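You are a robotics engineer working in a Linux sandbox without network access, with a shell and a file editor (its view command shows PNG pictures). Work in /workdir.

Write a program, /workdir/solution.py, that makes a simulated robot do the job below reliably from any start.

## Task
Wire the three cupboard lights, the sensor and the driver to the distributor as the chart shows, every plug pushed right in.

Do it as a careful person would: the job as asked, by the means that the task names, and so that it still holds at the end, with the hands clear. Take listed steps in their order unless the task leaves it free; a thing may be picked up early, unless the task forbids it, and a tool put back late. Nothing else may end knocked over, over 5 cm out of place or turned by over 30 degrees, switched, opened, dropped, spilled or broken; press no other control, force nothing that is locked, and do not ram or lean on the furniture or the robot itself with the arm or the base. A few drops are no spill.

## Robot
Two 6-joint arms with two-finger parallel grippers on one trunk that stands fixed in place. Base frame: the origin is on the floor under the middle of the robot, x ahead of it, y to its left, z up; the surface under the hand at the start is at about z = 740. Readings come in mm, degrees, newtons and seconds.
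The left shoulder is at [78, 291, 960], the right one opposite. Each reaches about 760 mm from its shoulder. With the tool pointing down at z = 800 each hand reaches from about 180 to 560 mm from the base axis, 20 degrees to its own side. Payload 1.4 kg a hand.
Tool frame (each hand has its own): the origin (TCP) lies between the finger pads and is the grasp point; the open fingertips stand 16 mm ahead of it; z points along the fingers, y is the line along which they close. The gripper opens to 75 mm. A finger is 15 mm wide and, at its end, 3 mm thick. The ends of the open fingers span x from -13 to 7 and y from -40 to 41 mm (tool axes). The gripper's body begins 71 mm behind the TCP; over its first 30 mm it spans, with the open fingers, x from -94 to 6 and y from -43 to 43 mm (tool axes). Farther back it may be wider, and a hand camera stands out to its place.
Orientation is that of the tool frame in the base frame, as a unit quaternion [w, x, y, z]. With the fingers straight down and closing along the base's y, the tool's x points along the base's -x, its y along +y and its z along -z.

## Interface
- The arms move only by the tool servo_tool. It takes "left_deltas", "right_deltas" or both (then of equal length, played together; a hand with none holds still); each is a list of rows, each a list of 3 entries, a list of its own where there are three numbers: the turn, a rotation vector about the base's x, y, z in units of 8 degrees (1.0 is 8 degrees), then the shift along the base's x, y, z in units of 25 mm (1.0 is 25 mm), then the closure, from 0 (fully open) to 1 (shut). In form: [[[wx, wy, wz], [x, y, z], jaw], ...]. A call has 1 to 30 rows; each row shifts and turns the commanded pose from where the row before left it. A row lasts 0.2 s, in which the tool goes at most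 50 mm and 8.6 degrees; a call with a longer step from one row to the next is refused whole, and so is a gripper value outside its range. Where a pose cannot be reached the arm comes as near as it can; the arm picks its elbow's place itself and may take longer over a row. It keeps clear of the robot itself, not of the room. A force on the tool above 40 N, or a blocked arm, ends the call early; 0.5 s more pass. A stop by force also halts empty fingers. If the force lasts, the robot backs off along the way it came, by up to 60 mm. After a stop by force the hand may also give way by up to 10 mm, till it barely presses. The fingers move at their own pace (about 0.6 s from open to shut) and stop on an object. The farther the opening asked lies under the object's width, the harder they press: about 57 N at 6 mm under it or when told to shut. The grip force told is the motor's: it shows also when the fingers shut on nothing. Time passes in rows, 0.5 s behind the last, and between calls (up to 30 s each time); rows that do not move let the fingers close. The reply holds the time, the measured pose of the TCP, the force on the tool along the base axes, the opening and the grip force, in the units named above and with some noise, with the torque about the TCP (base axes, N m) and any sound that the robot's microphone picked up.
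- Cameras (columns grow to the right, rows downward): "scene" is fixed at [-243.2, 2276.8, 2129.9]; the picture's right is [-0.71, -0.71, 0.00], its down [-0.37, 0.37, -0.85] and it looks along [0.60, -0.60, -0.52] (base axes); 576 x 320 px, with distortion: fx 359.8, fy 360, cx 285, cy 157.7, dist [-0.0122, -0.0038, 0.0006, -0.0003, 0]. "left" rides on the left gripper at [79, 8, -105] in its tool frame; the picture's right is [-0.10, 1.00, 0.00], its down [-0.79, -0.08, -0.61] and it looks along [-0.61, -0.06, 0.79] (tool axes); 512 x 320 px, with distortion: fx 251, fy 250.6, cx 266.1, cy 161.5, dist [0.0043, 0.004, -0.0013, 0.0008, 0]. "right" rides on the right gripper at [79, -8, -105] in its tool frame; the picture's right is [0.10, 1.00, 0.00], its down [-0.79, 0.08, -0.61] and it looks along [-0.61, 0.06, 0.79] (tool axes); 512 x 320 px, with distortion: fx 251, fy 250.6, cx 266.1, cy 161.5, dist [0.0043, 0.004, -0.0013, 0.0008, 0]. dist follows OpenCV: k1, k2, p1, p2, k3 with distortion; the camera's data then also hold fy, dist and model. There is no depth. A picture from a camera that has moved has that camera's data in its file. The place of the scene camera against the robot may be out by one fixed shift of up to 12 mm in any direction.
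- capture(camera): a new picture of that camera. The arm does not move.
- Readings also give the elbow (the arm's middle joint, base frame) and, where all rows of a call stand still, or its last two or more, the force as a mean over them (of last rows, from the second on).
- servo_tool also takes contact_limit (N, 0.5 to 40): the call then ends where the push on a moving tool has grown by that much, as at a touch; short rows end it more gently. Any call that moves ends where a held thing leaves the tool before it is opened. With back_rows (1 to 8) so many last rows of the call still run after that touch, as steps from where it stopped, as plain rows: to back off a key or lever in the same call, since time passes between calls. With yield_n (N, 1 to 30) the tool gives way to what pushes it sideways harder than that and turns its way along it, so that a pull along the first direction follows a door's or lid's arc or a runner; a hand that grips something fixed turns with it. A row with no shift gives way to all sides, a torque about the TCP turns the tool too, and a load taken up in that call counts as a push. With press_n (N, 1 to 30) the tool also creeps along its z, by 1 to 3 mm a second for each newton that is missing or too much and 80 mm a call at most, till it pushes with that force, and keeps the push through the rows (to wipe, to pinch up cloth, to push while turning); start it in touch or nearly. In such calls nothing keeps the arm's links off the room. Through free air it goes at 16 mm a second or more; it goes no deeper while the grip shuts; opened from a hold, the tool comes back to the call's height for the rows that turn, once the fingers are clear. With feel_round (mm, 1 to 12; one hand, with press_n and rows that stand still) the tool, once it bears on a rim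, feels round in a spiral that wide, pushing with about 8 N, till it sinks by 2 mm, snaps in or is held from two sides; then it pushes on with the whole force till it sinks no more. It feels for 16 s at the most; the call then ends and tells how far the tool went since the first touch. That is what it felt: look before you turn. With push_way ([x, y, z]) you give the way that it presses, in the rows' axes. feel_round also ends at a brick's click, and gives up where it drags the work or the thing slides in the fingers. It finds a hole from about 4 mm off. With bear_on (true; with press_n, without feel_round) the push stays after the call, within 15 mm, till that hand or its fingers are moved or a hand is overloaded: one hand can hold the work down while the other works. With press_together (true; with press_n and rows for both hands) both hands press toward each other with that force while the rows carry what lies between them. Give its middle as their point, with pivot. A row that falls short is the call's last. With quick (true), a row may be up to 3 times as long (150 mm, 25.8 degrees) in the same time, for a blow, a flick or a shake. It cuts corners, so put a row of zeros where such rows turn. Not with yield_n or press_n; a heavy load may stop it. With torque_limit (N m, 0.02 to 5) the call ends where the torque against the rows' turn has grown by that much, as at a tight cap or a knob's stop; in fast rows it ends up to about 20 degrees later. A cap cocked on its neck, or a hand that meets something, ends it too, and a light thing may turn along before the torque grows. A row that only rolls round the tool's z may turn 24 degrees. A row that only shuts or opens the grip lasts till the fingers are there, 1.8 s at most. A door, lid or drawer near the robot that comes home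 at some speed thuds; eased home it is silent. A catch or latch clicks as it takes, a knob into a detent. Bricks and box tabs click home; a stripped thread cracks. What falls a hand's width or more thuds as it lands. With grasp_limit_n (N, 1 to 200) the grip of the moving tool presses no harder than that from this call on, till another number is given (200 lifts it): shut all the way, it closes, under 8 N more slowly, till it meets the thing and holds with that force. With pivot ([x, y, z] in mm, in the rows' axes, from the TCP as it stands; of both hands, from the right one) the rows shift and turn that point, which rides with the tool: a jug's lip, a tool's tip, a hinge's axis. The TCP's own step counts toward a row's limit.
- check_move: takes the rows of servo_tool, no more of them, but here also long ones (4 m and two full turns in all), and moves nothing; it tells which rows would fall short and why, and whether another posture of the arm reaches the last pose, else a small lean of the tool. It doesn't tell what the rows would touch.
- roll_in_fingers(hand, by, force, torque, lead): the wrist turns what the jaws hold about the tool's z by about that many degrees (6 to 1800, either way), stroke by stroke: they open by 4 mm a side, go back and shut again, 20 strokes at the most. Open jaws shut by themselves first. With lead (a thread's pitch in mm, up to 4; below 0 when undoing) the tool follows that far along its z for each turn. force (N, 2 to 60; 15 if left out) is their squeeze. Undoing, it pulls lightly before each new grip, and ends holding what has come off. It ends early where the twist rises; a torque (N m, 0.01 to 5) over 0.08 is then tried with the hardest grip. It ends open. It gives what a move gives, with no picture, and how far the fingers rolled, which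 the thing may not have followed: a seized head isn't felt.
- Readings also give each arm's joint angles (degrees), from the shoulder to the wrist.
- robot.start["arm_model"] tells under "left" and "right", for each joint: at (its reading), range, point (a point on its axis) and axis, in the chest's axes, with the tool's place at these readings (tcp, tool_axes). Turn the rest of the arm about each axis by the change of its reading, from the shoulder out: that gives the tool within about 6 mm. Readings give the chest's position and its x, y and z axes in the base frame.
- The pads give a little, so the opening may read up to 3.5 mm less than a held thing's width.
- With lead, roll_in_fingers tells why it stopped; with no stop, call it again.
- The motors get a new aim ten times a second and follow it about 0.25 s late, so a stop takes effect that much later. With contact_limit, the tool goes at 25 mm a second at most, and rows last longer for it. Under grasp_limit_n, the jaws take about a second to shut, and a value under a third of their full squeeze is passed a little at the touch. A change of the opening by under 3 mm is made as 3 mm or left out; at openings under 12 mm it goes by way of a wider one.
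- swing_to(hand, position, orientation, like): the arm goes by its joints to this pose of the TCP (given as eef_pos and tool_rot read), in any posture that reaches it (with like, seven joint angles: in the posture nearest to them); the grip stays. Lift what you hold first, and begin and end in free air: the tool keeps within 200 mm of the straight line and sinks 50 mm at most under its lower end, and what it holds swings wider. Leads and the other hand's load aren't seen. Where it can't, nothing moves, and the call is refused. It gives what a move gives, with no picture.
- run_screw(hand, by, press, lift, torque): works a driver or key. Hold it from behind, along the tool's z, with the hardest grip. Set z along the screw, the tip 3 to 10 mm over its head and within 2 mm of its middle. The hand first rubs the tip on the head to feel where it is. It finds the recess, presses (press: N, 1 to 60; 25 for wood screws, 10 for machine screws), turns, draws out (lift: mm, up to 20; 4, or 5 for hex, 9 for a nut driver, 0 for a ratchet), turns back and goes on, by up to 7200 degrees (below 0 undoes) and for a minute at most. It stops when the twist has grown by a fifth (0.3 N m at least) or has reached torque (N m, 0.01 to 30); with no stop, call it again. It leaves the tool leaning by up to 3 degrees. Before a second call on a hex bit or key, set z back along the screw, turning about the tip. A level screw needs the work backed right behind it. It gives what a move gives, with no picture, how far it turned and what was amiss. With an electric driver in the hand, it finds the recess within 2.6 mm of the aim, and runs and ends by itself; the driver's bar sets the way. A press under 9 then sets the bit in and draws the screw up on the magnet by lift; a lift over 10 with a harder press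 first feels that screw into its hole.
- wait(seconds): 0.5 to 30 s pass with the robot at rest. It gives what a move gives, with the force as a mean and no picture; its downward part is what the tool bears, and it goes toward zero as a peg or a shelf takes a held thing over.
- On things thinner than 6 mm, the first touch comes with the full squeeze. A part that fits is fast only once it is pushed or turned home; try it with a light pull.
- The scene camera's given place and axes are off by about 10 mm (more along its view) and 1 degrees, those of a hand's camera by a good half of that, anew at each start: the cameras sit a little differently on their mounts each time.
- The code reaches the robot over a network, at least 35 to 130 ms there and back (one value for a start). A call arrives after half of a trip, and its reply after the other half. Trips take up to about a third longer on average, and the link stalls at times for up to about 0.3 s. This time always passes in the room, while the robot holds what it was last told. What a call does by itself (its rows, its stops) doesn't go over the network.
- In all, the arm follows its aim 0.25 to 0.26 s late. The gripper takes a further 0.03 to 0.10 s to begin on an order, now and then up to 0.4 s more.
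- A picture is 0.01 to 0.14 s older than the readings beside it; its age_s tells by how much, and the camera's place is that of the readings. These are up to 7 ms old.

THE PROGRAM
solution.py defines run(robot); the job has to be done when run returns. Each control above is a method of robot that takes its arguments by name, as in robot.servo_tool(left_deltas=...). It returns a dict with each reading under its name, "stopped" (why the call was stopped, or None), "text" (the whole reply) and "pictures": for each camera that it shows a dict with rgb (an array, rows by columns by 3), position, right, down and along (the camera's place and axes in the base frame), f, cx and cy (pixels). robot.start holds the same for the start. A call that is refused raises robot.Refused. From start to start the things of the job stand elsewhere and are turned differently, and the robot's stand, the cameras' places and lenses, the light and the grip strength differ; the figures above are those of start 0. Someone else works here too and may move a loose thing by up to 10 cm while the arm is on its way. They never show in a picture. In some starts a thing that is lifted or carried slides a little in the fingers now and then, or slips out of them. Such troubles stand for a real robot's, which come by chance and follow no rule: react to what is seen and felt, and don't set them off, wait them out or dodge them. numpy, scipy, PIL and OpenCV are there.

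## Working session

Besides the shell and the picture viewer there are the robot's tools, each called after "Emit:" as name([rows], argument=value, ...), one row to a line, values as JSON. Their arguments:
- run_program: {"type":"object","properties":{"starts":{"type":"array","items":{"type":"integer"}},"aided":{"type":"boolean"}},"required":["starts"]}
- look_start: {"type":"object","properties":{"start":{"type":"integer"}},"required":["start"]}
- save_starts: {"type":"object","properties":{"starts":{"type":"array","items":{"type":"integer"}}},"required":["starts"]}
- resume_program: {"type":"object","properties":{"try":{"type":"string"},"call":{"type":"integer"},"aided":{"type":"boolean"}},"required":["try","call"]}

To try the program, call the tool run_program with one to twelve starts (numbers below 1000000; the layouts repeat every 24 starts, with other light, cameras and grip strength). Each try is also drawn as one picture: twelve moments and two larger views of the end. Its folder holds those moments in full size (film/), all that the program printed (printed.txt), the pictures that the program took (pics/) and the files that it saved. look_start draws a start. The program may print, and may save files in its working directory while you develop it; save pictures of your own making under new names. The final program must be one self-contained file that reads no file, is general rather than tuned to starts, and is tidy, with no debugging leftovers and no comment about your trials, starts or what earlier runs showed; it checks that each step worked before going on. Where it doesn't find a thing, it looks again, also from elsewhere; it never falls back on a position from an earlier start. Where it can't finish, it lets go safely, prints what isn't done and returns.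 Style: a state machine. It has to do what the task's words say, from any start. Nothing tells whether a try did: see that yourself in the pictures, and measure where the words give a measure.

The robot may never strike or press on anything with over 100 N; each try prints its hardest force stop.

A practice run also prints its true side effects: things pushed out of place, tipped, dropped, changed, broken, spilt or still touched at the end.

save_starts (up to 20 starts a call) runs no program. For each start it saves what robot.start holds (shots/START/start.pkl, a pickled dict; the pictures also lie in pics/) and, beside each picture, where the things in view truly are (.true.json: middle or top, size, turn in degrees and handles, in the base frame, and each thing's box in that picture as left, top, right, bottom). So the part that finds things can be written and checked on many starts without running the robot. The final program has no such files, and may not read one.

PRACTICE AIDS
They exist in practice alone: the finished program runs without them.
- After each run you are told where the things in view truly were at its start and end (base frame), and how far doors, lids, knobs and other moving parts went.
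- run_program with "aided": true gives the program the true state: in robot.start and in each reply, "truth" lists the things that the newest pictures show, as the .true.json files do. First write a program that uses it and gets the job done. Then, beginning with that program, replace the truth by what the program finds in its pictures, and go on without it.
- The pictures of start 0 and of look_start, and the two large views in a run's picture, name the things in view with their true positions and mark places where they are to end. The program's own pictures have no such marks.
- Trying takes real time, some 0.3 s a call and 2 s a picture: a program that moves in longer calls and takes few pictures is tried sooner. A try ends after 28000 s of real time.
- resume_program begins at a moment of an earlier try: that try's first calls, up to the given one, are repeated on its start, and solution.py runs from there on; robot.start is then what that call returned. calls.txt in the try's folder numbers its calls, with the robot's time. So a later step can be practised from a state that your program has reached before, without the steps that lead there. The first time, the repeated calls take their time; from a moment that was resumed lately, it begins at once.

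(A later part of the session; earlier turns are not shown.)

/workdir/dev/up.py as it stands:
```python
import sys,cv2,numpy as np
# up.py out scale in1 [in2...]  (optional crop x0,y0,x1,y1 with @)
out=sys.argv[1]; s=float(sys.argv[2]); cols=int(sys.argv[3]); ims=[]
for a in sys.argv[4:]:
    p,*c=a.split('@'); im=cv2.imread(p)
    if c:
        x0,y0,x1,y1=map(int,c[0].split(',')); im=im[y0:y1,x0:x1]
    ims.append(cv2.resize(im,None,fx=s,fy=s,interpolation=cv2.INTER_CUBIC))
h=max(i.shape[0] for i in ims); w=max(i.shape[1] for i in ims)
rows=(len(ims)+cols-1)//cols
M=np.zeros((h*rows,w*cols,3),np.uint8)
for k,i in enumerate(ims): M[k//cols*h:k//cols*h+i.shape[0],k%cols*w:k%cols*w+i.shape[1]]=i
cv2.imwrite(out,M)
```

```bash
cd /workdir; python3 - <<'E'
import json,glob,pickle,numpy as np,os
for s in range(36):
    if not os.path.exists(f'shots/{s}/start.pkl'): continue
    d=pickle.load(open(f'shots/{s}/start.pkl','rb'))
    T={}
    for c in ['scene','left','right']:
        for t in json.load(open(f'shots/{s}/pics/000_{c}.true.json'))['things']:
            T[(t['name'],tuple(t['centre']))]=t
    print(s,'L',d['left_eef_pos'],d['left_tool_rot'],'R',d['right_eef_pos'],d['right_tool_rot'],'scene',d['pictures']['scene']['position'], 'f',d['pictures']['left']['f'],d['pictures']['right']['f'])
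    print('    ',' '.join(f"{k[0][0].upper()}{int(k[1][0])},{int(k[1][1])},{int(k[1][2])}" for k in T if 'plug' in k[0]), [ (k[0][:6],k[1],T[k]['yaw']) for k in T if 'chart' in k[0] or 'leaf' in k[0]])
E
```

```text
0 L [286.3, 173.9, 1026.3] [0.004, 0.002, 1.0, 0.001] R [267.5, -58.4, 1004.3] [0.004, -0.001, 1.0, 0.002] scene [-243.2 2276.8 2129.9] f 251.0 251.0
     W305,326,746 W257,-144,746 W360,259,746 W378,-213,746 W361,367,746 W412,-103,746 B469,319,746 B469,12,746 R294,-222,746 []
1 L [334.3, 211.5, 982.4] [0.004, 0.001, 1.0, 0.002] R [309.6, -127.0, 982.6] [0.005, -0.002, 1.0, 0.0] scene [  30.4    8.1 1463.2] f 251.0 251.0
     W313,377,746 W304,-93,746 W355,299,746 W266,-149,746 W441,352,746 W379,-117,746 B402,224,746 B424,-79,746 R305,-226,746 [('wiring', (735.0, 306.0, 872.0), -84.0), ('manifo', (709.0, -160.0, 873.0), 90.0)]
2 L [315.6, 104.9, 982.2] [-0.004, 0.002, 1.0, 0.007] R [345.8, -248.4, 982.0] [0.001, 0.0, 1.0, 0.003] scene [  39.1   -2.3 1470.8] f 251.0 251.0
     W393,324,746 W307,-138,746 W342,264,746 W360,-204,746 W458,333,746 W373,-132,746 B390,170,747 B471,-124,746 R350,-299,746 [('manifo', (709.0, -260.0, 873.0), 90.0)]
3 L [294.1, 159.4, 1003.3] [0.003, 0.003, 1.0, 0.003] R [261.4, -81.5, 981.5] [0.004, -0.002, 1.0, -0.002] scene [  88.8 -309.7 2067.5] f 251.0 251.0
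     W303,369,746 W275,-102,746 W340,379,746 W323,-93,746 W371,381,746 W373,-92,746 B457,299,746 B472,-8,746 R312,-223,746 []
4 L [295.6, 157.0, 1025.9] [0.002, 0.002, 1.0, 0.002] R [293.8, -158.0, 1007.7] [0.002, -0.001, 1.0, 0.006] scene [-524.6 2365.4 1324.1] f 251.0 251.0
     W318,287,746 W333,-186,746 W399,251,746 W507,-207,746 W511,217,746 W446,-249,746 B460,141,746 B453,-154,746 R367,-247,746 []
5 L [274.7, 191.1, 1028.8] [0.001, 0.002, 1.0, 0.001] R [255.9, -97.9, 1029.3] [0.004, -0.003, 1.0, 0.0] scene [ -43.4 -689.4 1222.3] f 251.0 251.0
     W311,336,746 W273,-135,746 W449,402,746 W338,-58,746 W391,279,746 W398,-192,746 B442,288,746 B446,-19,746 R330,-245,746 []
6 L [333.7, 212.7, 982.1] [0.003, 0.001, 1.0, 0.003] R [317.3, -106.1, 982.6] [0.005, -0.002, 1.0, -0.002] scene [-672.7 2627.1 1963.8] f 251.0 251.0
     W444,378,746 W307,-69,747 W354,-155,746 W366,386,746 W366,-84,746 B471,186,746 B407,-114,746 R351,-254,746 [('wiring', (737.0, 283.0, 872.0), -95.0), ('manifo', (709.0, -160.0, 873.0), 90.0)]
7 L [328.3, 218.9, 982.6] [0.004, 0.002, 1.0, -0.005] R [258.4, -83.9, 1019.1] [-0.002, -0.002, 1.0, 0.005] scene [-952.3 2550.6 1528.8] f 251.0 251.0
     W261,277,746 W263,-196,746 W323,340,746 W283,-131,746 W468,322,746 W393,-144,746 B469,247,746 B473,-60,746 R330,-206,746 [('wiring', (713.0, 292.0, 872.0), -88.0)]
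8 L [294.7, 160.4, 982.3] [0.004, 0.001, 1.0, 0.002] R [312.1, -118.9, 982.3] [0.003, -0.002, 1.0, -0.003] scene [-831.  2608.6 1701.6] f 251.0 251.0
     W265,396,746 W315,-74,746 W472,272,746 W383,-189,746 W311,373,746 W389,-93,746 B418,336,746 B465,33,746 R315,-199,746 [('manifo', (709.0, -160.0, 873.0), 90.0)]
9 L [316.1, 105.1, 983.0] [-0.001, 0.001, 1.0, -0.005] R [313.5, -108.1, 982.7] [-0.002, -0.002, 1.0, 0.006] scene [-659.6 2653.4 1839.5] f 251.0 251.0
     W294,365,746 W335,-104,747 W470,381,746 W358,-77,746 W372,202,746 W272,-260,746 B448,246,746 B454,-62,746 R333,-242,746 [('wiring', (711.0, 233.0, 872.0), -89.0), ('manifo', (709.0, -210.0, 873.0), 90.0)]
10 L [309.7, 129.3, 982.0] [0.004, 0.002, 1.0, 0.002] R [257.2, -94.9, 1014.9] [0.004, -0.002, 1.0, -0.001] scene [  19.6    5.1 1454.9] f 251.0 251.0
     W302,325,746 W282,-147,746 W351,287,746 W325,-185,746 W446,403,746 W473,-68,746 B471,193,747 B438,-113,746 R338,-296,746 []
11 L [305.5, 297.6, 980.0] [0.002, 0.006, 1.0, -0.004] R [271.5, -285.3, 981.2] [0.002, 0.0, 1.0, 0.004] scene [1208.6 1572.4 1988.8] f 251.0 251.0
     W302,-246,746 W407,-388,746 W332,-365,746 B447,-278,746 R226,-413,746 []
12 L [332.6, 212.5, 982.2] [0.002, 0.001, 1.0, -0.001] R [263.4, -77.4, 982.2] [0.003, 0.008, 1.0, 0.003] scene [ 147.  -760.4 1317.1] f 251.0 251.0
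     W310,434,746 W315,-37,746 W333,333,746 W274,-133,746 W404,402,746 W398,-70,746 B442,256,746 B468,-50,746 R359,-230,746 [('wiring', (710.0, 283.0, 872.0), -87.0)]
13 L [285.0, 169.2, 982.0] [-0.005, 0.003, 1.0, -0.001] R [267.0, -61.3, 982.0] [0.004, -0.002, 1.0, -0.001] scene [-687.8 2603.4 1980. ] f 251.0 251.0
     W286,365,746 W276,-107,746 W455,417,746 W339,-41,746 W467,275,746 W457,-197,746 B445,283,746 B454,-24,746 R324,-241,746 []
14 L [296.6, 152.8, 1022.3] [0.003, 0.003, 1.0, -0.006] R [279.9, -437.4, 979.0] [0.0, 0.003, 1.0, -0.007] scene [ -61.4 -495.  1987.5] f 251.0 251.0
     W306,270,746 W401,-193,746 W469,390,746 W350,-65,747 W339,361,746 W406,-105,746 B391,227,747 B470,-68,746 R321,-207,746 []
15 L [304.4, 139.4, 982.4] [0.003, 0.002, 1.0, 0.001] R [292.5, -160.0, 982.5] [0.002, -0.002, 1.0, 0.004] scene [  27.4   13.9 1461.3] f 251.0 251.0
     W328,391,746 W310,-81,746 W326,299,750 W281,-171,746 W366,305,746 W385,-168,746 B446,210,746 B426,-96,746 R341,-237,746 []
16 L [292.0, 161.1, 1014.6] [0.001, 0.002, 1.0, -0.004] R [309.5, -121.4, 982.2] [-0.001, -0.003, 1.0, 0.003] scene [-560.4 2294.6 1674.4] f 251.0 251.0
     W270,360,746 W296,-111,746 W476,431,746 W468,-42,746 W373,303,746 W466,-156,746 B412,314,746 B376,10,746 R348,-200,746 [('manifo', (709.0, -160.0, 873.0), 90.0)]
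17 L [300.6, 148.1, 981.9] [0.005, 0.002, 1.0, 0.003] R [253.7, -103.9, 1025.2] [0.003, -0.002, 1.0, -0.002] scene [-208.2 2002.4 1836.7] f 251.0 251.0
     W426,387,746 W304,-68,746 W326,336,746 W336,-135,746 W264,283,746 W379,-172,746 B420,224,746 B468,-80,746 R318,-241,746 []
18 L [324.8, 226.0, 1010.4] [0.003, 0.002, 1.0, 0.003] R [258.1, -91.5, 1020.9] [0.003, -0.002, 1.0, 0.0] scene [  30.9   11.7 1464. ] f 251.0 251.0
     W336,428,746 W327,-43,746 W343,339,746 W282,-128,746 W448,360,746 W411,-111,746 B450,259,746 B426,-47,746 R361,-211,746 [('wiring', (725.0, 308.0, 872.0), -86.0)]
19 L [244.2, 120.4, 1032.4] [-0.001, 0.002, 1.0, -0.004] R [312.7, -120.7, 982.8] [0.006, -0.002, 1.0, -0.001] scene [  30.     9.8 1463. ] f 251.0 251.0
     W289,270,746 W270,-203,746 W297,368,746 W357,-101,746 W335,365,746 W409,-102,746 B414,260,746 B446,-46,746 R345,-248,746 [('manifo', (709.0, -160.0, 873.0), 90.0)]
20 L [329.3, 216.7, 982.4] [0.002, 0.0, 1.0, -0.005] R [281.1, -438.8, 1002.2] [0.001, 0.002, 1.0, -0.008] scene [-483.2 2461.9 1477.6] f 251.0 251.0
     W336,436,746 W332,-36,746 W349,328,746 W468,-125,746 W466,363,746 W406,-101,746 B467,271,746 B460,-36,746 R319,-194,746 [('wiring', (740.0, 315.0, 872.0), -94.0)]
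21 L [321.2, 227.5, 981.9] [0.0, 0.002, 1.0, -0.004] R [279.6, -436.4, 979.2] [-0.002, 0.002, 1.0, -0.004] scene [-765.7 2374.5 2231.2] f 251.0 251.0
     W301,371,746 W258,-99,746 W334,335,746 W305,-136,746 W381,281,746 W378,-191,746 B414,176,746 B467,-126,746 R344,-252,746 []
22 L [330.5, 215.2, 982.2] [0.003, 0.002, 1.0, -0.005] R [256.5, -88.7, 1018.2] [0.0, -0.001, 1.0, 0.005] scene [-940.8 2519.3 1639.5] f 251.0 251.0
     W273,-115,746 W354,323,746 W314,-148,746 W385,314,746 W386,-159,746 B472,300,746 B435,-5,746 R356,-220,746 [('wiring', (710.0, 292.0, 872.0), -82.0)]
23 L [296.8, 148.7, 982.0] [-0.001, 0.003, 1.0, -0.004] R [281.2, -438.5, 1018.0] [0.001, 0.002, 1.0, -0.007] scene [-385.4 -555.2 1414.5] f 251.0 251.0
     W314,384,746 W310,-88,746 W432,375,746 W466,-96,746 W389,292,746 W452,-176,746 B430,251,746 B403,-52,746 R290,-220,746 []
24 L [330.1, 218.6, 982.2] [0.004, 0.001, 1.0, 0.002] R [311.2, -123.6, 982.8] [0.006, -0.002, 1.0, 0.0] scene [-598.8 2689.6 1961.2] f 251.0 251.0
     W305,326,746 W257,-144,746 W360,259,746 W378,-213,746 W361,367,746 W412,-103,746 B469,319,746 B469,12,746 R294,-222,746 [('wiring', (725.0, 297.0, 872.0), -95.0), ('manifo', (709.0, -160.0, 873.0), 90.0)]
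25 L [326.7, 220.7, 982.1] [0.001, 0.001, 1.0, -0.002] R [266.2, -64.4, 982.2] [0.004, -0.002, 1.0, 0.001] scene [  30.     9.2 1463. ] f 251.0 251.0
     W313,377,746 W304,-93,746 W355,299,746 W266,-149,746 W441,352,746 W379,-117,746 B402,224,746 B424,-79,746 R305,-226,746 [('wiring', (735.0, 306.0, 872.0), -84.0)]
26 L [265.8, 56.2, 982.1] [-0.003, 0.003, 1.0, 0.007] R [336.1, -206.0, 981.9] [0.0, -0.001, 1.0, 0.004] scene [  30.3    7.6 1463.1] f 251.0 251.0
     W393,324,746 W307,-138,746 W342,264,746 W360,-204,746 W458,333,746 W373,-132,746 B390,170,747 B471,-124,746 R350,-299,746 [('manifo', (709.0, -260.0, 873.0), 90.0)]
27 L [290.5, 163.1, 1025.6] [0.0, 0.002, 1.0, -0.005] R [265.2, -72.3, 982.1] [0.003, -0.001, 1.0, 0.0] scene [-430.6 2043.6 1356. ] f 251.0 251.0
     W303,369,746 W275,-102,746 W340,379,746 W323,-93,746 W371,381,746 W373,-92,746 B457,299,746 B472,-8,746 R312,-223,746 []
28 L [311.8, 114.7, 982.7] [-0.001, 0.003, 1.0, -0.004] R [310.9, -118.9, 982.6] [0.001, -0.003, 1.0, 0.006] scene [-498.8 2914.7 1295.2] f 251.0 251.0
     W318,287,746 W333,-186,746 W399,251,746 W507,-207,746 W511,217,746 W446,-249,746 B460,141,746 B453,-154,746 R367,-247,746 []
29 L [335.3, 205.8, 982.1] [-0.001, 0.002, 1.0, -0.005] R [308.8, -123.9, 982.7] [0.001, -0.002, 1.0, 0.004] scene [-509.1 1956.1 1342.2] f 251.0 251.0
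     W311,336,746 W273,-135,746 W449,402,746 W338,-58,746 W391,279,746 W398,-192,746 B442,288,746 B446,-19,746 R330,-245,746 [('wiring', (718.0, 300.0, 872.0), -83.0), ('manifo', (709.0, -160.0, 873.0), 90.0)]
30 L [338.9, 205.1, 982.1] [0.004, 0.001, 1.0, 0.005] R [314.5, -107.6, 982.8] [0.0, -0.002, 1.0, 0.005] scene [-839.3 4055.6 1485. ] f 251.0 251.0
     W443,379,746 W307,-68,747 W355,-155,746 W366,386,746 W366,-84,746 B471,187,746 B407,-114,746 R351,-254,746 [('wiring', (737.0, 283.0, 872.0), -95.0), ('manifo', (709.0, -160.0, 873.0), 90.0)]
31 L [331.7, 214.2, 982.8] [0.004, 0.001, 1.0, -0.005] R [316.6, -101.1, 982.9] [0.0, -0.003, 1.0, 0.005] scene [-649.4 2698.5 1866.5] f 251.0 251.0
     W263,-195,746 W322,340,746 W283,-131,746 W468,322,746 W393,-144,746 B469,248,746 B473,-60,746 R330,-206,746 [('wiring', (713.0, 293.0, 872.0), -88.0), ('manifo', (709.0, -160.0, 873.0), 90.0)]
32 L [290.3, 167.8, 982.0] [0.004, 0.0, 1.0, 0.002] R [313.7, -115.0, 982.3] [0.003, -0.003, 1.0, -0.003] scene [-671.5 2503.8 2145.2] f 251.0 251.0
     W265,396,746 W315,-74,746 W472,272,746 W383,-189,746 W311,373,746 W389,-93,746 B418,336,746 B465,33,746 R315,-199,746 [('manifo', (709.0, -160.0, 873.0), 90.0)]
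33 L [313.9, 108.6, 982.9] [-0.001, 0.003, 1.0, -0.005] R [294.9, -152.8, 981.7] [-0.002, -0.003, 1.0, 0.004] scene [  28.8   10.9 1462.1] f 251.0 251.0
     W294,365,746 W335,-104,747 W470,381,746 W358,-77,746 W372,202,746 W272,-260,746 B448,246,746 B454,-62,746 R333,-242,746 [('wiring', (711.0, 233.0, 872.0), -89.0)]
34 L [294.0, 157.7, 982.6] [0.002, 0.001, 1.0, -0.006] R [299.7, -145.7, 982.3] [0.001, -0.002, 1.0, 0.003] scene [-410.  2017.  2191.5] f 251.0 251.0
     W302,325,746 W282,-147,746 W351,287,746 W325,-185,746 W446,403,746 W473,-68,746 B471,193,747 B438,-113,746 R338,-296,746 []
35 L [305.5, 302.8, 1028.8] [0.002, 0.0, 1.0, 0.004] R [268.4, -288.5, 1029.9] [0.001, 0.0, 1.0, 0.003] scene [1182.7 1799.8 1536.1] f 251.0 251.0
     W302,-246,746 W407,-388,746 W332,-365,746 B668,-66,746 B447,-278,746 R226,-413,746 []
```

```bash
cd /workdir; python3 dev/up.py view/a.png 1.4 2 shots/11/pics/000_{scene,left,right}.png shots/35/pics/000_{scene,left,right}.png shots/{1,2}/pics/000_scene.png; python3 dev/up.py view/b.png 0.9 3 shots/{3,4,5,6,7,8,9,10,12,13,14,15,16,17,18}/pics/000_scene.png; cat shots/35/pics/000_scene.true.json; cat shots/35/pics/000_right.true.json
```

```text
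{"time_s": 0.0, "things": [{"name": "white lead", "centre": [486.0, -97.0, 742.0], "corners": [[319.0, -232.0, 746.0], [655.0, 36.0, 746.0], [655.0, 36.0, 746.0], [319.0, -232.0, 746.0]], "top_z": 746.0, "box": [427, 185, 472, 200]}, {"name": "white plug", "centre": [302.0, -246.0, 746.0], "size": [13.0, 13.0, 46.0], "yaw": 28.0, "tilt": 90, "foot_top_z": [740.0, 753.0]}, {"name": "white lead", "centre": [571.0, -217.0, 742.0], "corners": [[422.0, -372.0, 746.0], [422.0, -372.0, 746.0], [721.0, -63.0, 746.0], [721.0, -63.0, 746.0]], "top_z": 746.0, "box": [411, 176, 448, 192]}, {"name": "white plug", "centre": [407.0, -388.0, 746.0], "size": [13.0, 13.0, 46.0], "yaw": 26.0, "tilt": 90, "foot_top_z": [740.0, 753.0]}, {"name": "white lead", "centre": [495.0, -194.0, 742.0], "corners": [[347.0, -350.0, 746.0], [347.0, -350.0, 746.0], [643.0, -38.0, 746.0], [643.0, -38.0, 746.0]], "top_z": 746.0, "box": [426, 178, 461, 194]}, {"name": "white plug", "centre": [332.0, -365.0, 746.0], "size": [13.0, 13.0, 46.0], "yaw": 31.0, "tilt": 90, "foot_top_z": [740.0, 753.0]}, {"name": "black lead", "centre": [559.0, -173.0, 743.0], "corners": [[464.0, -262.0, 746.0], [464.0, -262.0, 746.0], [651.0, -82.0, 746.0], [651.0, -82.0, 746.0]], "top_z": 746.0}, {"name": "black plug", "centre": [668.0, -66.0, 746.0], "size": [13.0, 13.0, 51.0], "yaw": -158.0, "tilt": 90, "foot_top_z": [740.0, 753.0]}, {"name": "black plug", "centre": [447.0, -278.0, 746.0], "size": [13.0, 13.0, 51.0], "yaw": 55.0, "tilt": 90, "foot_top_z": [740.0, 753.0]}, {"name": "red lead", "centre": [310.0, -446.0, 747.0], "corners": [[261.0, -488.0, 742.0], [400.0, -423.0, 771.0], [383.0, -406.0, 764.0], [231.0, -434.0, 746.0]], "top_z": 771.0}, {"name": "red plug", "centre": [226.0, -413.0, 746.0], "size": [13.0, 13.0, 46.0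], "yaw": 6.0, "tilt": 90, "foot_top_z": [740.0, 753.0]}]}{"time_s": 0.0, "things": [{"name": "white lead", "centre": [486.0, -97.0, 742.0], "corners": [[319.0, -232.0, 746.0], [655.0, 36.0, 746.0], [655.0, 36.0, 746.0], [319.0, -232.0, 746.0]], "top_z": 746.0, "box": [302, 81, 348, 155]}, {"name": "white plug", "centre": [302.0, -246.0, 746.0], "size": [13.0, 13.0, 46.0], "yaw": 28.0, "tilt": 90, "foot_top_z": [740.0, 753.0], "box": [288, 55, 305, 82]}, {"name": "white lead", "centre": [571.0, -217.0, 742.0], "corners": [[422.0, -372.0, 746.0], [422.0, -372.0, 746.0], [721.0, -63.0, 746.0], [721.0, -63.0, 746.0]], "top_z": 746.0, "box": [216, 128, 326, 231]}, {"name": "white plug", "centre": [407.0, -388.0, 746.0], "size": [13.0, 13.0, 46.0], "yaw": 26.0, "tilt": 90, "foot_top_z": [740.0, 753.0], "box": [196, 110, 217, 129]}, {"name": "white lead", "centre": [495.0, -194.0, 742.0], "corners": [[347.0, -350.0, 746.0], [347.0, -350.0, 746.0], [643.0, -38.0, 746.0], [643.0, -38.0, 746.0]], "top_z": 746.0, "box": [230, 89, 325, 187]}, {"name": "white plug", "centre": [332.0, -365.0, 746.0], "size": [13.0, 13.0, 46.0], "yaw": 31.0, "tilt": 90, "foot_top_z": [740.0, 753.0], "box": [208, 67, 231, 91]}, {"name": "black lead", "centre": [559.0, -173.0, 743.0], "corners": [[464.0, -262.0, 746.0], [464.0, -262.0, 746.0], [651.0, -82.0, 746.0], [651.0, -82.0, 746.0]], "top_z": 746.0, "box": [273, 152, 325, 208]}, {"name": "black plug", "centre": [668.0, -66.0, 746.0], "size": [13.0, 13.0, 51.0], "yaw": -158.0, "tilt": 90, "foot_top_z": [740.0, 753.0]}, {"name": "black plug", "centre": [447.0, -278.0, 746.0], "size": [13.0, 13.0, 51.0], "yaw": 55.0, "tilt": 90, "foot_top_z": [740.0, 753.0], "box": [256, 135, 274, 154]}, {"name": "red lead", "centre": [310.0, -446.0, 747.0], "corners":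 [[261.0, -488.0, 742.0], [400.0, -423.0, 771.0], [383.0, -406.0, 764.0], [231.0, -434.0, 746.0]], "top_z": 771.0, "box": [131, -4, 198, 120]}, {"name": "red plug", "centre": [226.0, -413.0, 746.0], "size": [13.0, 13.0, 46.0], "yaw": 6.0, "tilt": 90, "foot_top_z": [740.0, 753.0], "box": [166, -4, 200, 3]}]}
```

View /workdir/view/a.png

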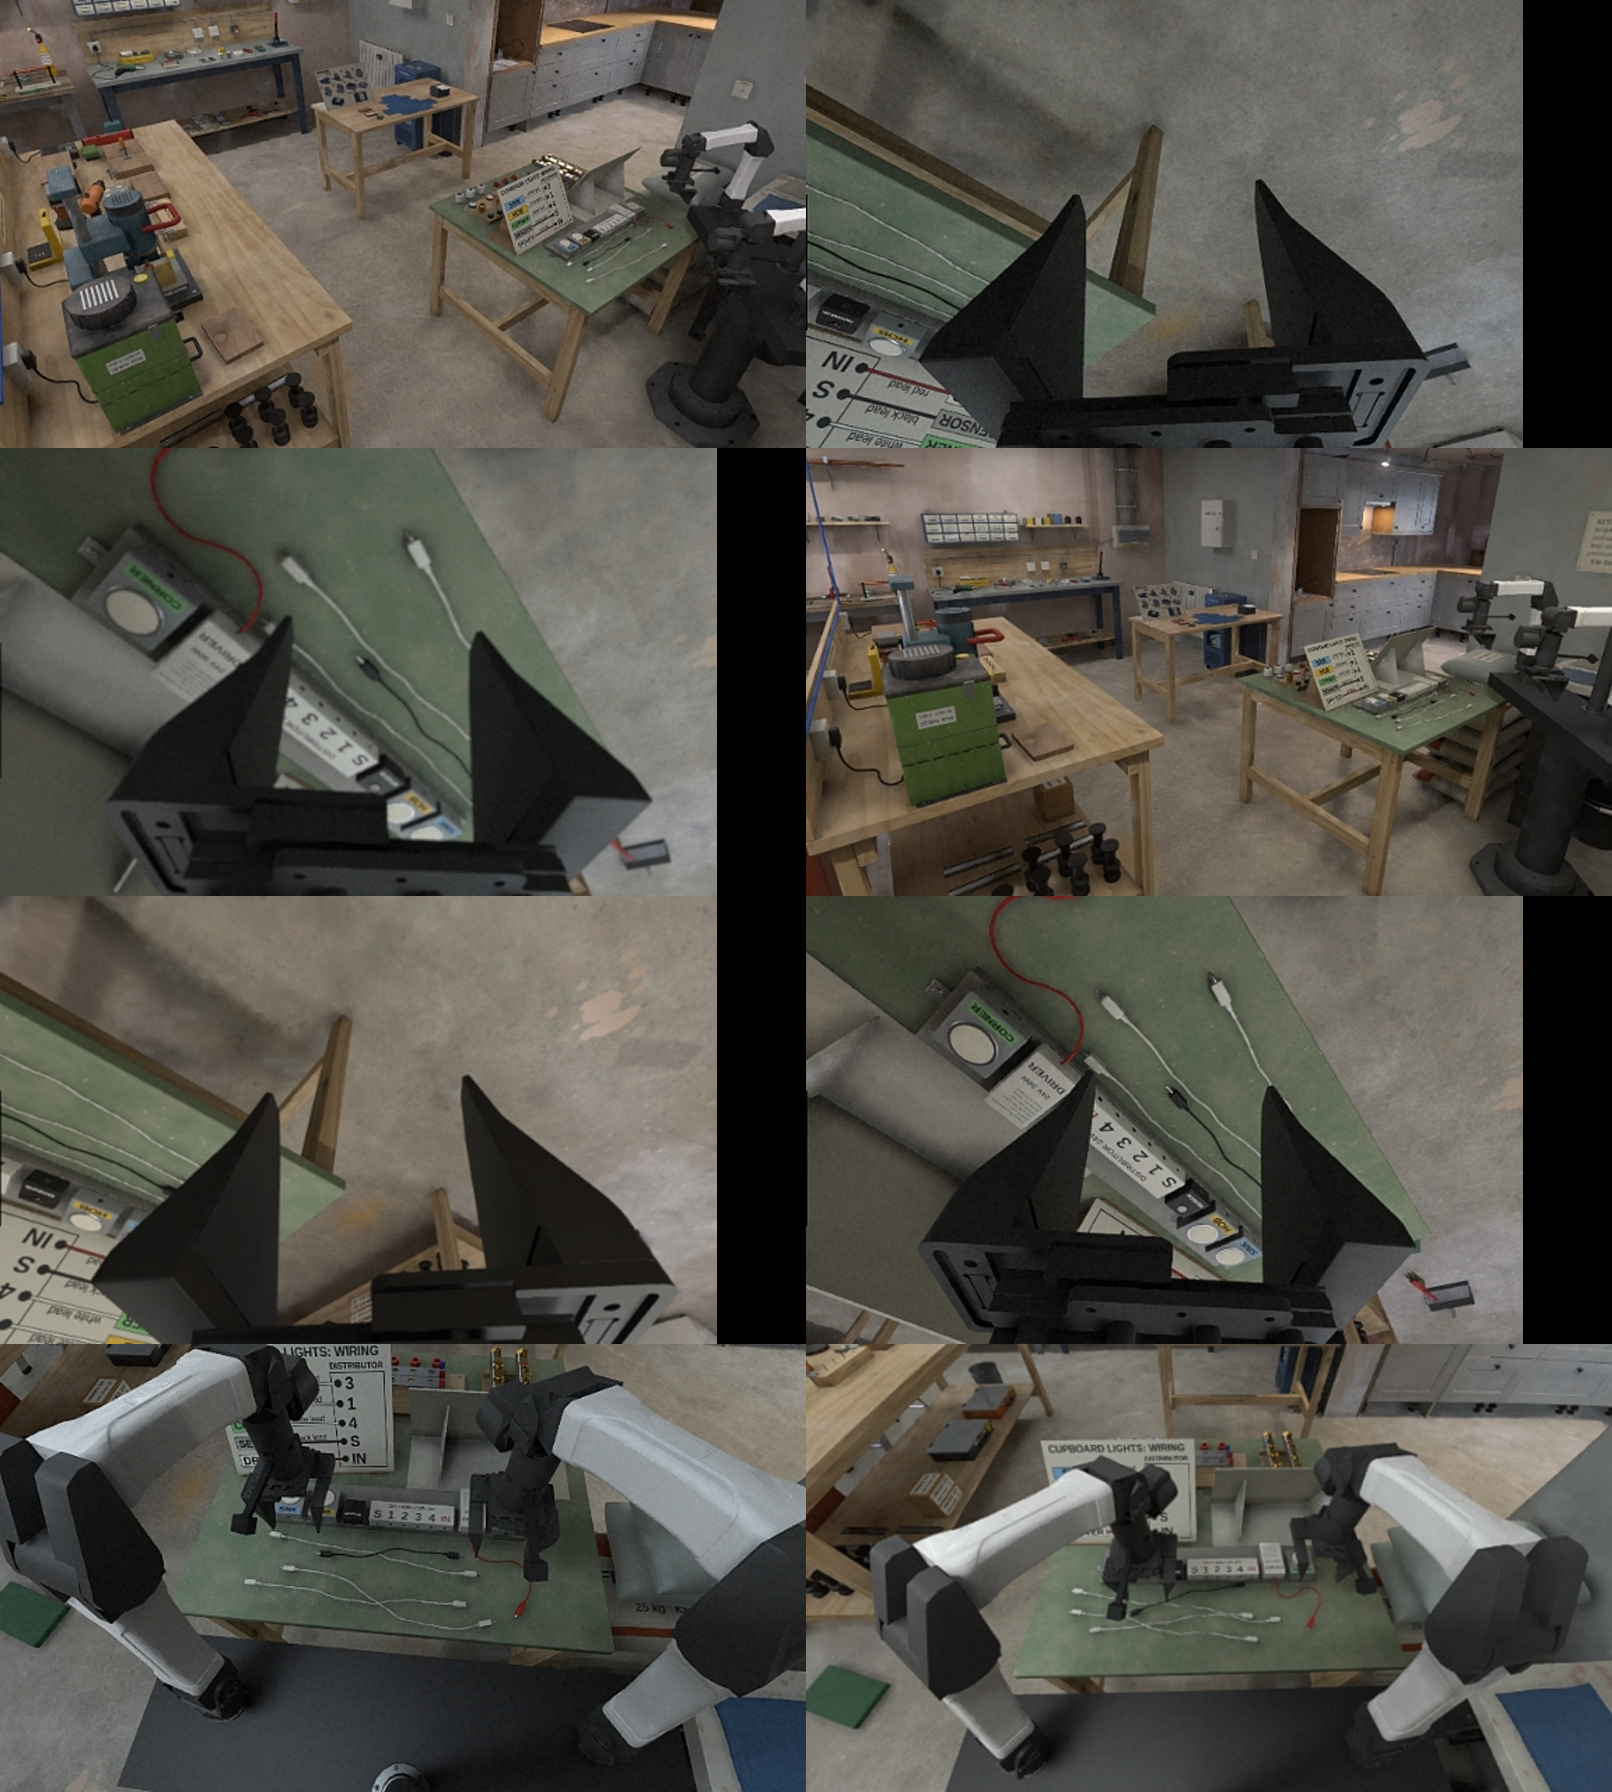

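View /workdir/view/b.png

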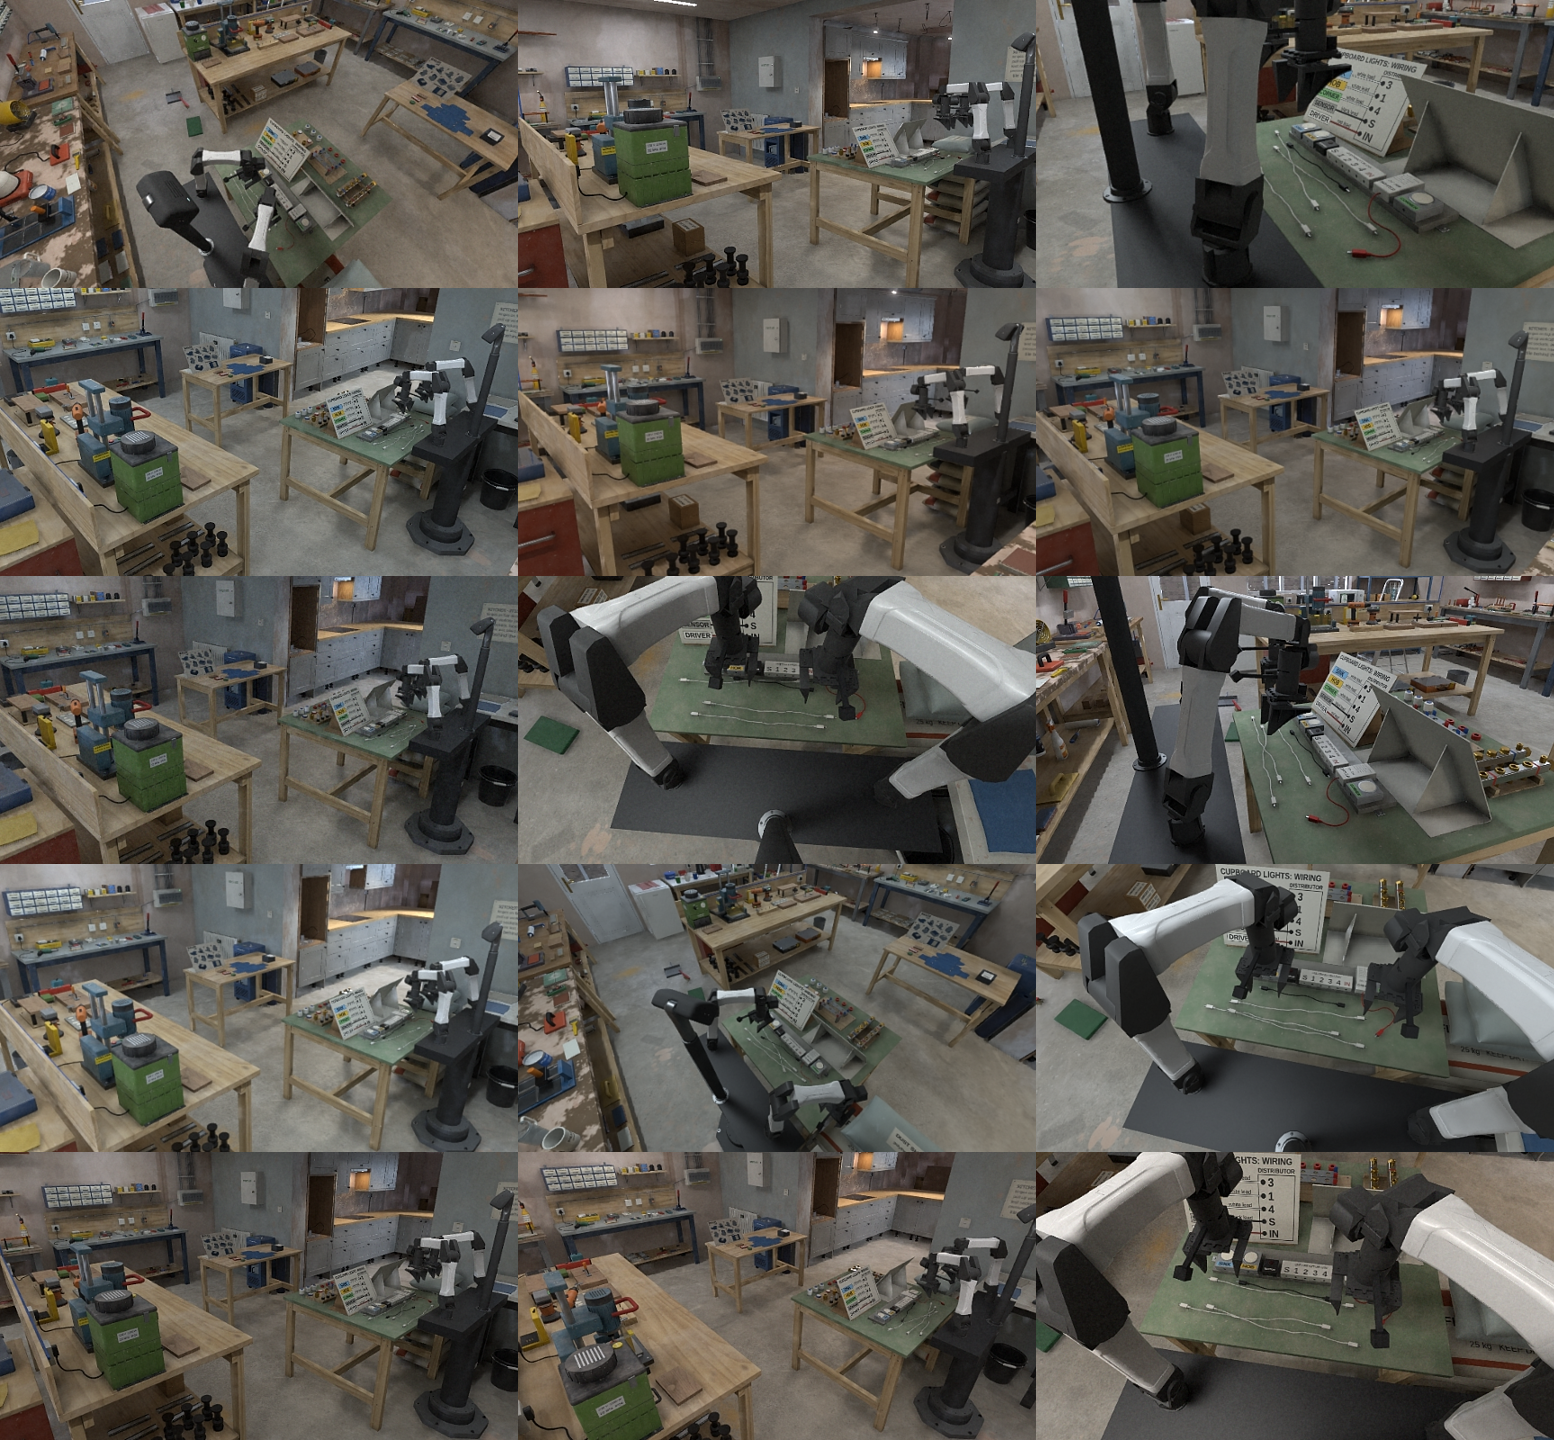

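```bash
cd /workdir
cat > solution.py <<'E'
import time, pickle, numpy as np
from scipy.spatial.transform import Rotation as Rot
def Rq(q): return Rot.from_quat([q[1],q[2],q[3],q[0]]).as_matrix()
def Rtool(yaw,tilt):
    D=np.diag([-1.,1,-1])
    return Rot.from_euler('z',yaw,degrees=True).as_matrix()@Rot.from_euler('y',-tilt,degrees=True).as_matrix()@D
LOG=[]
def run(robot):
    S=robot.start
    print([k for k in S], [m for m in dir(robot) if not m.startswith('_')])
    st={'r':S}
    cmd={h:[np.array(S[h+'_eef_pos']),Rq(S[h+'_tool_rot'])] for h in('left','right')}
    def log(tag,r,t0):
        print(tag,'wall %.2f'%(time.time()-t0),'t',r.get('t'),'pics',list(r.get('pictures',{})),'stopped',r.get('stopped'))
        LOG.append((tag,{k:v for k,v in r.items() if k!='pictures'},{c:dict(p) for c,p in r.get('pictures',{}).items()}))
    def move(h,p,R,jaw,**kw):
        p=np.array(p,float); p0,R0=cmd[h]
        w=Rot.from_matrix(R@R0.T).as_rotvec(degrees=True); d=p-p0
        n=int(max(1,np.ceil(np.linalg.norm(w)/8),np.ceil(np.linalg.norm(d)/30)))
        rows=[[list(w/n/8),list(d/n/25),jaw]]*n
        t0=time.time(); r=robot.servo_tool(**{h+'_deltas':rows},**kw); log('move',r,t0); cmd[h]=[p,R]
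        e=Rot.from_matrix(Rq(r[h+'_tool_rot'])@R.T).as_rotvec(degrees=True)
        print('  err',np.round(np.array(r[h+'_eef_pos'])-p,1),np.round(e,1),r[h+'_ft_force'],r[h+'_joint angles'],r[h+'_finger_gap'])
        return r
    def cap(h):
        t0=time.time(); r=robot.capture(camera=h); log('cap',r,t0); return r
    r=move('right',[267,-300,1004],Rtool(0,0),0); print(r['text'])
    r=move('left',[400,200,1000],Rtool(0,45),0)
    r=cap('left'); print(r['text']); print(r.keys())
    move('left',[450,280,950],Rtool(0,45),0); cap('left')
    move('left',[440,0,830],Rtool(0,25),0); cap('left')
    move('left',[450,0,790],Rtool(0,25),0); cap('left')
    move('left',[450,0,790],Rtool(0,25),0); 
    move('left',[450,0,790],Rtool(0,25),0.8); cap('left')
    move('left',[450,200,790],Rtool(0,25),0); cap('left')
    move('left',[305,326,850],Rtool(85,25),0); cap('left')
    move('left',[305,326,790],Rtool(85,25),0); cap('left')
    move('left',[305,326,790],Rtool(85,25),1); cap('left')
    move('left',[305,326,900],Rtool(0,0),0); cap('left')
    move('left',[305,-100,830],Rtool(-90,0),0); 
    move('right',[330,-330,830],Rtool(70,10),0); cap('right');cap('left')
    print(LOG[-1][1].get('truth'))
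    pickle.dump(LOG,open('log.pkl','wb'))
E
```

```text
(no output)
```

Emit:
run_program(starts=[0], aided=true)

```text
start 0: the program ran to its end; ended at 28 s after 26 calls; force stops 0; side effects: none; picture: runs/004_start0/film.png
truly, at the start (base frame, mm): white lead middle [280.0, 91.0, 742.0]; white plug middle [305.0, 326.0, 746.0], turned -90.0 degrees; white plug middle [257.0, -144.0, 746.0], turned 74.0 degrees; white lead middle [370.0, 23.0, 742.0]; white plug middle [360.0, 259.0, 746.0], turned -43.0 degrees; white plug middle [378.0, -213.0, 746.0], turned 49.0 degrees; white lead middle [387.0, 132.0, 742.0]; white plug middle [361.0, 367.0, 746.0], turned -106.0 degrees; white plug middle [412.0, -103.0, 746.0], turned 77.0 degrees; black lead middle [470.0, 166.0, 743.0]; black plug middle [469.0, 319.0, 746.0], turned -112.0 degrees; black plug middle [469.0, 12.0, 746.0], turned 101.0 degrees; red lead middle [401.0, -192.0, 747.0]; red plug middle [294.0, -222.0, 746.0], turned -170.0 degrees
truly, at the end (base frame, mm): white lead middle [280.0, 91.0, 742.0]; white plug middle [257.0, -144.0, 746.0], turned 74.0 degrees; white lead middle [370.0, 23.0, 742.0]; white plug middle [378.0, -213.0, 746.0], turned 49.0 degrees; white lead middle [387.0, 132.0, 742.0]; white plug middle [412.0, -103.0, 746.0], turned 77.0 degrees; red lead middle [401.0, -192.0, 747.0]; red plug middle [294.0, -222.0, 746.0], turned -170.0 degrees; manifold leaflet middle [709.0, -160.0, 873.0], turned 90.0 degrees; blue rag middle [38.0, -629.0, 843.0], its own corners [[142.0, -509.0, 843.0], [-75.0, -523.0, 844.0], [-63.0, -742.0, 843.0], [155.0, -729.0, 844.0]], 100% lying open
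ed None
  err [ 0.2 -2.2  2.3] [-0.2 -0.1 -0.3] [-0.4, -0.1, 0.9] [1.4, 10.3, 0.0, 140.3, 27.5, 114.8, 85.8] 0.0
cap wall 0.50 t None pics ['left'] stopped None
move wall 1.67 t 23.0 pics [] stopped None
  err [-2.1 -0.1 -0.3] [ 0.5 -0.5  0.3] [-4.4, -0.8, -1.3] [-5.1, 6.0, 0.0, 116.8, 56.8, 90.3, -4.6] 75.2
cap wall 0.58 t None pics ['left'] stopped None
move wall 2.18 t 26.7 pics [] stopped None
  err [-0.4  0.1  3.3] [-0.5 -0.3  1. ] [-5.6, 7.3, -0.8] [61.1, 61.8, 0.0, 44.5, 73.1, 90.0, -28.0] 75.2
move wall 0.65 t 27.8 pics [] stopped None
  err [-54.5  25.6 157.1] [ -5.4   7.  -61.7] [1.7, -0.4, 2.5] [0.1, -4.3, 0.0, 106.8, 75.9, 89.5, -8.0] 75.2
cap wall 0.49 t None pics ['right'] stopped None
cap wall 0.48 t None pics ['left'] stopped None
[{'name': 'white lead', 'centre': [280.0, 91.0, 742.0], 'corners': [[259.0, -123.0, 746.0], [303.0, 305.0, 746.0], [303.0, 305.0, 746.0], [259.0, -123.0, 746.0]], 'top_z': 746.0}, {'name': 'white plug', 'centre': [257.0, -144.0, 746.0], 'size': [13.0, 13.0, 46.0], 'yaw': 74.0, 'tilt': 90, 'foot_top_z': [740.0, 753.0]}, {'name': 'white lead', 'centre': [370.0, 23.0, 742.0], 'corners': [[378.0, -192.0, 746.0], [378.0, -192.0, 746.0], [361.0, 238.0, 746.0], [361.0, 238.0, 746.0]], 'top_z': 746.0}, {'name': 'white plug', 'centre': [378.0, -213.0, 746.0], 'size': [13.0, 13.0, 46.0], 'yaw': 49.0, 'tilt': 90, 'foot_top_z': [740.0, 753.0]}, {'name': 'white lead', 'centre': [387.0, 132.0, 742.0], 'corners': [[409.0, -82.0, 746.0], [409.0, -82.0, 746.0], [364.0, 345.0, 746.0], [364.0, 345.0, 746.0]], 'top_z': 746.0}, {'name': 'white plug', 'centre': [412.0, -103.0, 746.0], 'size': [13.0, 13.0, 46.0], 'yaw': 77.0, 'tilt': 90, 'foot_top_z': [740.0, 753.0]}, {'name': 'red lead', 'centre': [401.0, -192.0, 747.0], 'corners': [[348.0, -254.0, 742.0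], [482.0, -116.0, 771.0], [473.0, -115.0, 771.0], [310.0, -236.0, 746.0]], 'top_z': 771.0}, {'name': 'red plug', 'centre': [294.0, -222.0, 746.0], 'size': [13.0, 13.0, 46.0], 'yaw': -170.0, 'tilt': 90, 'foot_top_z': [740.0, 753.0]}, {'name': 'manifold leaflet', 'centre': [709.0, -160.0, 873.0], 'size': [420.0, 193.0, 265.0], 'yaw': 90.0, 'tilt': 0, 'foot_top_z': [740.0, 1005.0]}, {'name': 'blue rag', 'centre': [38.0, -629.0, 843.0], 'corners': [[-63.0, -742.0, 843.0], [155.0, -729.0, 844.0], [142.0, -509.0, 843.0], [-75.0, -523.0, 844.0]], 'top_z': 845.0, 'own_corners': [[142.0, -509.0, 843.0], [-75.0, -523.0, 844.0], [-63.0, -742.0, 843.0], [155.0, -729.0, 844.0]], 'lies_open': 1.0}]
```

```bash
cd /workdir; ls runs/004_start0 runs/004_start0/*/ | head -80; cut -c1-400 runs/004_start0/printed.txt | head -90; cat runs/004_start0/calls.txt | cut -c1-200 | head
```

```text
runs/004_start0:
calls.txt
film
film.png
log.pkl
pics
printed.txt
solution.py

runs/004_start0/film/:
00_0s.png
01_6s.png
02_6s.png
03_11s.png
04_11s.png
05_17s.png
06_17s.png
07_23s.png
08_23s.png
09_28s.png
10_28s.png
11_28s.png

runs/004_start0/pics/:
000_left.json
000_left.png
000_right.json
000_right.png
000_scene.json
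000_scene.png
003_left.json
003_left.png
006_left.json
006_left.png
008_left.json
008_left.png
010_left.json
010_left.png
014_left.json
014_left.png
016_left.json
016_left.png
019_left.json
019_left.png
021_left.json
021_left.png
023_left.json
023_left.png
026_left.json
026_left.png
029_right.json
029_right.png
030_left.json
030_left.png
['stopped', 'text', 't', 'left_eef_pos', 'left_tool_rot', 'left_ft_force', 'left_ft_torque', 'left_finger_gap', 'left_grasp_force', 'left_joint angles', 'left_elbow', 'right_eef_pos', 'right_tool_rot', 'right_ft_force', 'right_ft_torque', 'right_finger_gap', 'right_grasp_force', 'right_joint angles', 'right_elbow', 'chest position', 'chest axes', 'truth', 'pictures', 'arm_model'] ['Refused', 'star
move wall 1.48 t 2.4 pics [] stopped None
  err [ 0.9 -0.6  0.7] [-0.5  0.1  0. ] [3.4, 1.2, 1.8] [0.1, -4.1, 0.0, 103.0, 81.2, 90.4, 0.1] 75.2
t: 2.4
left_eef_pos: [286.3, 174.1, 1026.3]
left_tool_rot: [0.004, 0.002, 1.0, 0.001]
left_ft_force: [-0.7, -0.3, 0.1]
left_ft_torque: [-0.01, -0.02, -0.03]
left_finger_gap: 75.2
left_grasp_force: 0.0
left_joint angles: [25.2, 6.1, 0.0, 87.4, 86.0, 90.3, 25.0]
left_elbow: [103.9, 279.0, 1222.0]
right_eef_pos: [267.9, -300.6, 1004.7]
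right_tool_rot: [-0.001, 0.0, 1.0, -0.004]
right_ft_force: [3.4, 1.2, 1.8]
right_ft_torque: [-0.04, 0.02, -0.05]
right_finger_gap: 75.2
right_grasp_force: 0.0
right_joint angles: [0.1, -4.1, 0.0, 103.0, 81.2, 90.4, 0.1]
right_elbow: [61.2, -300.1, 1223.1]
right joints allow a turn about the tool's z of: [120.0, -120.0]
chest position: [-0.0, 0.1, 960.1]
chest axes: [[1.0, 0.0, 0.0], [0.0, 1.0, 0.0], [0.0, 0.0, 1.0]]
move wall 1.08 t 4.2 pics [] stopped None
  err [-1.2 -2.7 -1.6] [-0.4  0.7 -0. ] [3.7, -1.1, 1.2] [21.8, -10.4, 0.0, 118.0, 30.1, 104.8, 16.2] 75.2
cap wall 0.81 t None pics ['left'] stopped None
taken
dict_keys(['stopped', 'text', 'taken', 'truth', 'pictures'])
move wall 0.89 t 5.8 pics [] stopped None
  err [-1.5 -1.6  6.1] [-0.1 -0.6  0.5] [-0.2, -0.1, 1.3] [4.2, -3.1, 0.0, 122.5, 15.1, 93.2, 3.3] 75.2
cap wall 0.68 t None pics ['left'] stopped None
move wall 1.68 t 8.8 pics [] stopped None
  err [0.3 1.7 3.8] [-0.2 -0.7 -0. ] [-2.2, 2.0, -0.2] [40.5, 41.4, 0.0, 82.2, 36.1, 106.1, 37.6] 75.2
cap wall 0.52 t None pics ['left'] stopped None
move wall 0.59 t 10.0 pics [] stopped None
  err [-4.1 -0.1  3.9] [ 0.1 -0.1  0. ] [-2.7, 1.0, 0.3] [40.2, 46.8, 0.0, 82.2, 31.4, 106.1, 37.4] 75.2
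cap wall 0.43 t None pics ['left'] stopped None
move wall 0.44 t 11.0 pics [] stopped None
  err [-3.8  0.4  3.2] [ 0.2 -0.1  0.2] [-2.8, 2.1, 0.4] [40.2, 46.9, 0.0, 82.2, 31.4, 106.1, 37.4] 75.2
move wall 0.84 t 12.2 pics [] stopped None
  err [-2.  -0.9  3.6] [ 0.1 -0.3  0. ] [-2.4, 1.4, 0.3] [40.2, 47.2, 0.0, 81.7, 31.4, 106.1, 37.4] 15.2
cap wall 0.43 t None pics ['left'] stopped None
move wall 1.31 t 14.4 pics [] stopped None
  err [-1.2 -2.  -4. ] [0.4 1.  0.3] [3.9, -1.4, -1.4] [16.0, 30.7, 0.0, 113.4, 12.9, 96.9, 14.8] 74.4
cap wall 0.49 t None pics ['left'] stopped None
move wall 1.72 t 17.4 pics [] stopped None
  err [ 1.4 -2.3 -0.8] [-0.1  0.  -0.7] [1.9, -0.7, -0.6] [1.4, 1.3, 0.0, 133.9, 42.9, 114.8, 85.3] 74.4
cap wall 0.70 t None pics ['left'] stopped None
move wall 0.66 t 18.6 pics [] stopped None
  err [ 1.8 -2.2  4.4] [-0.2 -0.4 -0.5] [0.2, -0.1, 2.0] [1.4, 9.9, 0.0, 140.1, 27.7, 114.8, 85.5] 74.4
cap wall 0.44 t None pics ['left'] stopped None
move wall 0.75 t 20.0 pics [] stopped None
  err [ 0.2 -2.2  2.3] [-0.2 -0.1 -0.3] [-0.4, -0.1, 0.9] [1.4, 10.3, 0.0, 140.3, 27.5, 114.8, 85.8] 0.0
cap wall 0.50 t None pics ['left'] stopped None
move wall 1.67 t 23.0 pics [] stopped None
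  err [-2.1 -0.1 -0.3] [ 0.5 -0.5  0.3] [-4.4, -0.8, -1.3] [-5.1, 6.0, 0.0, 116.8, 56.8, 90.3, -4.6] 75.2
cap wall 0.58 t None pics ['left'] stopped None
move wall 2.18 t 26.7 pics [] stopped None
  err [-0.4  0.1  3.3] [-0.5 -0.3  1. ] [-5.6, 7.3, -0.8] [61.1, 61.8, 0.0, 44.5, 73.1, 90.0, -28.0] 75.2
move wall 0.65 t 27.8 pics [] stopped None
  err [-54.5  25.6 157.1] [ -5.4   7.  -61.7] [1.7, -0.4, 2.5] [0.1, -4.3, 0.0, 106.8, 75.9, 89.5, -8.0] 75.2
cap wall 0.49 t None pics ['right'] stopped None
cap wall 0.48 t None pics ['left'] stopped None
[{'name': 'white lead', 'centre': [280.0, 91.0, 742.0], 'corners': [[259.0, -123.0, 746.0], [303.0, 305.0, 746.0], [303.0, 305.0, 746.0], [259.0, -123.0, 746.0]], 'top_z': 746.0}, {'name': 'white plug', 'centre': [257.0, -144.0, 746.0], 'size': [13.0, 13.0, 46.0], 'yaw': 74.0, 'tilt': 90, 'foot_top_z': [740.0, 753.0]}, {'name': 'white lead', 'centre': [370.0, 23.0, 742.0], 'corners': [[378.0, -192
1 2.4 s servo_tool
2 4.2 s servo_tool
3 4.4 s capture
4 5.8 s servo_tool
5 6.0 s capture
6 8.8 s servo_tool
7 8.9 s capture
8 10.0 s servo_tool
9 10.1 s capture
10 11.0 s servo_tool
```

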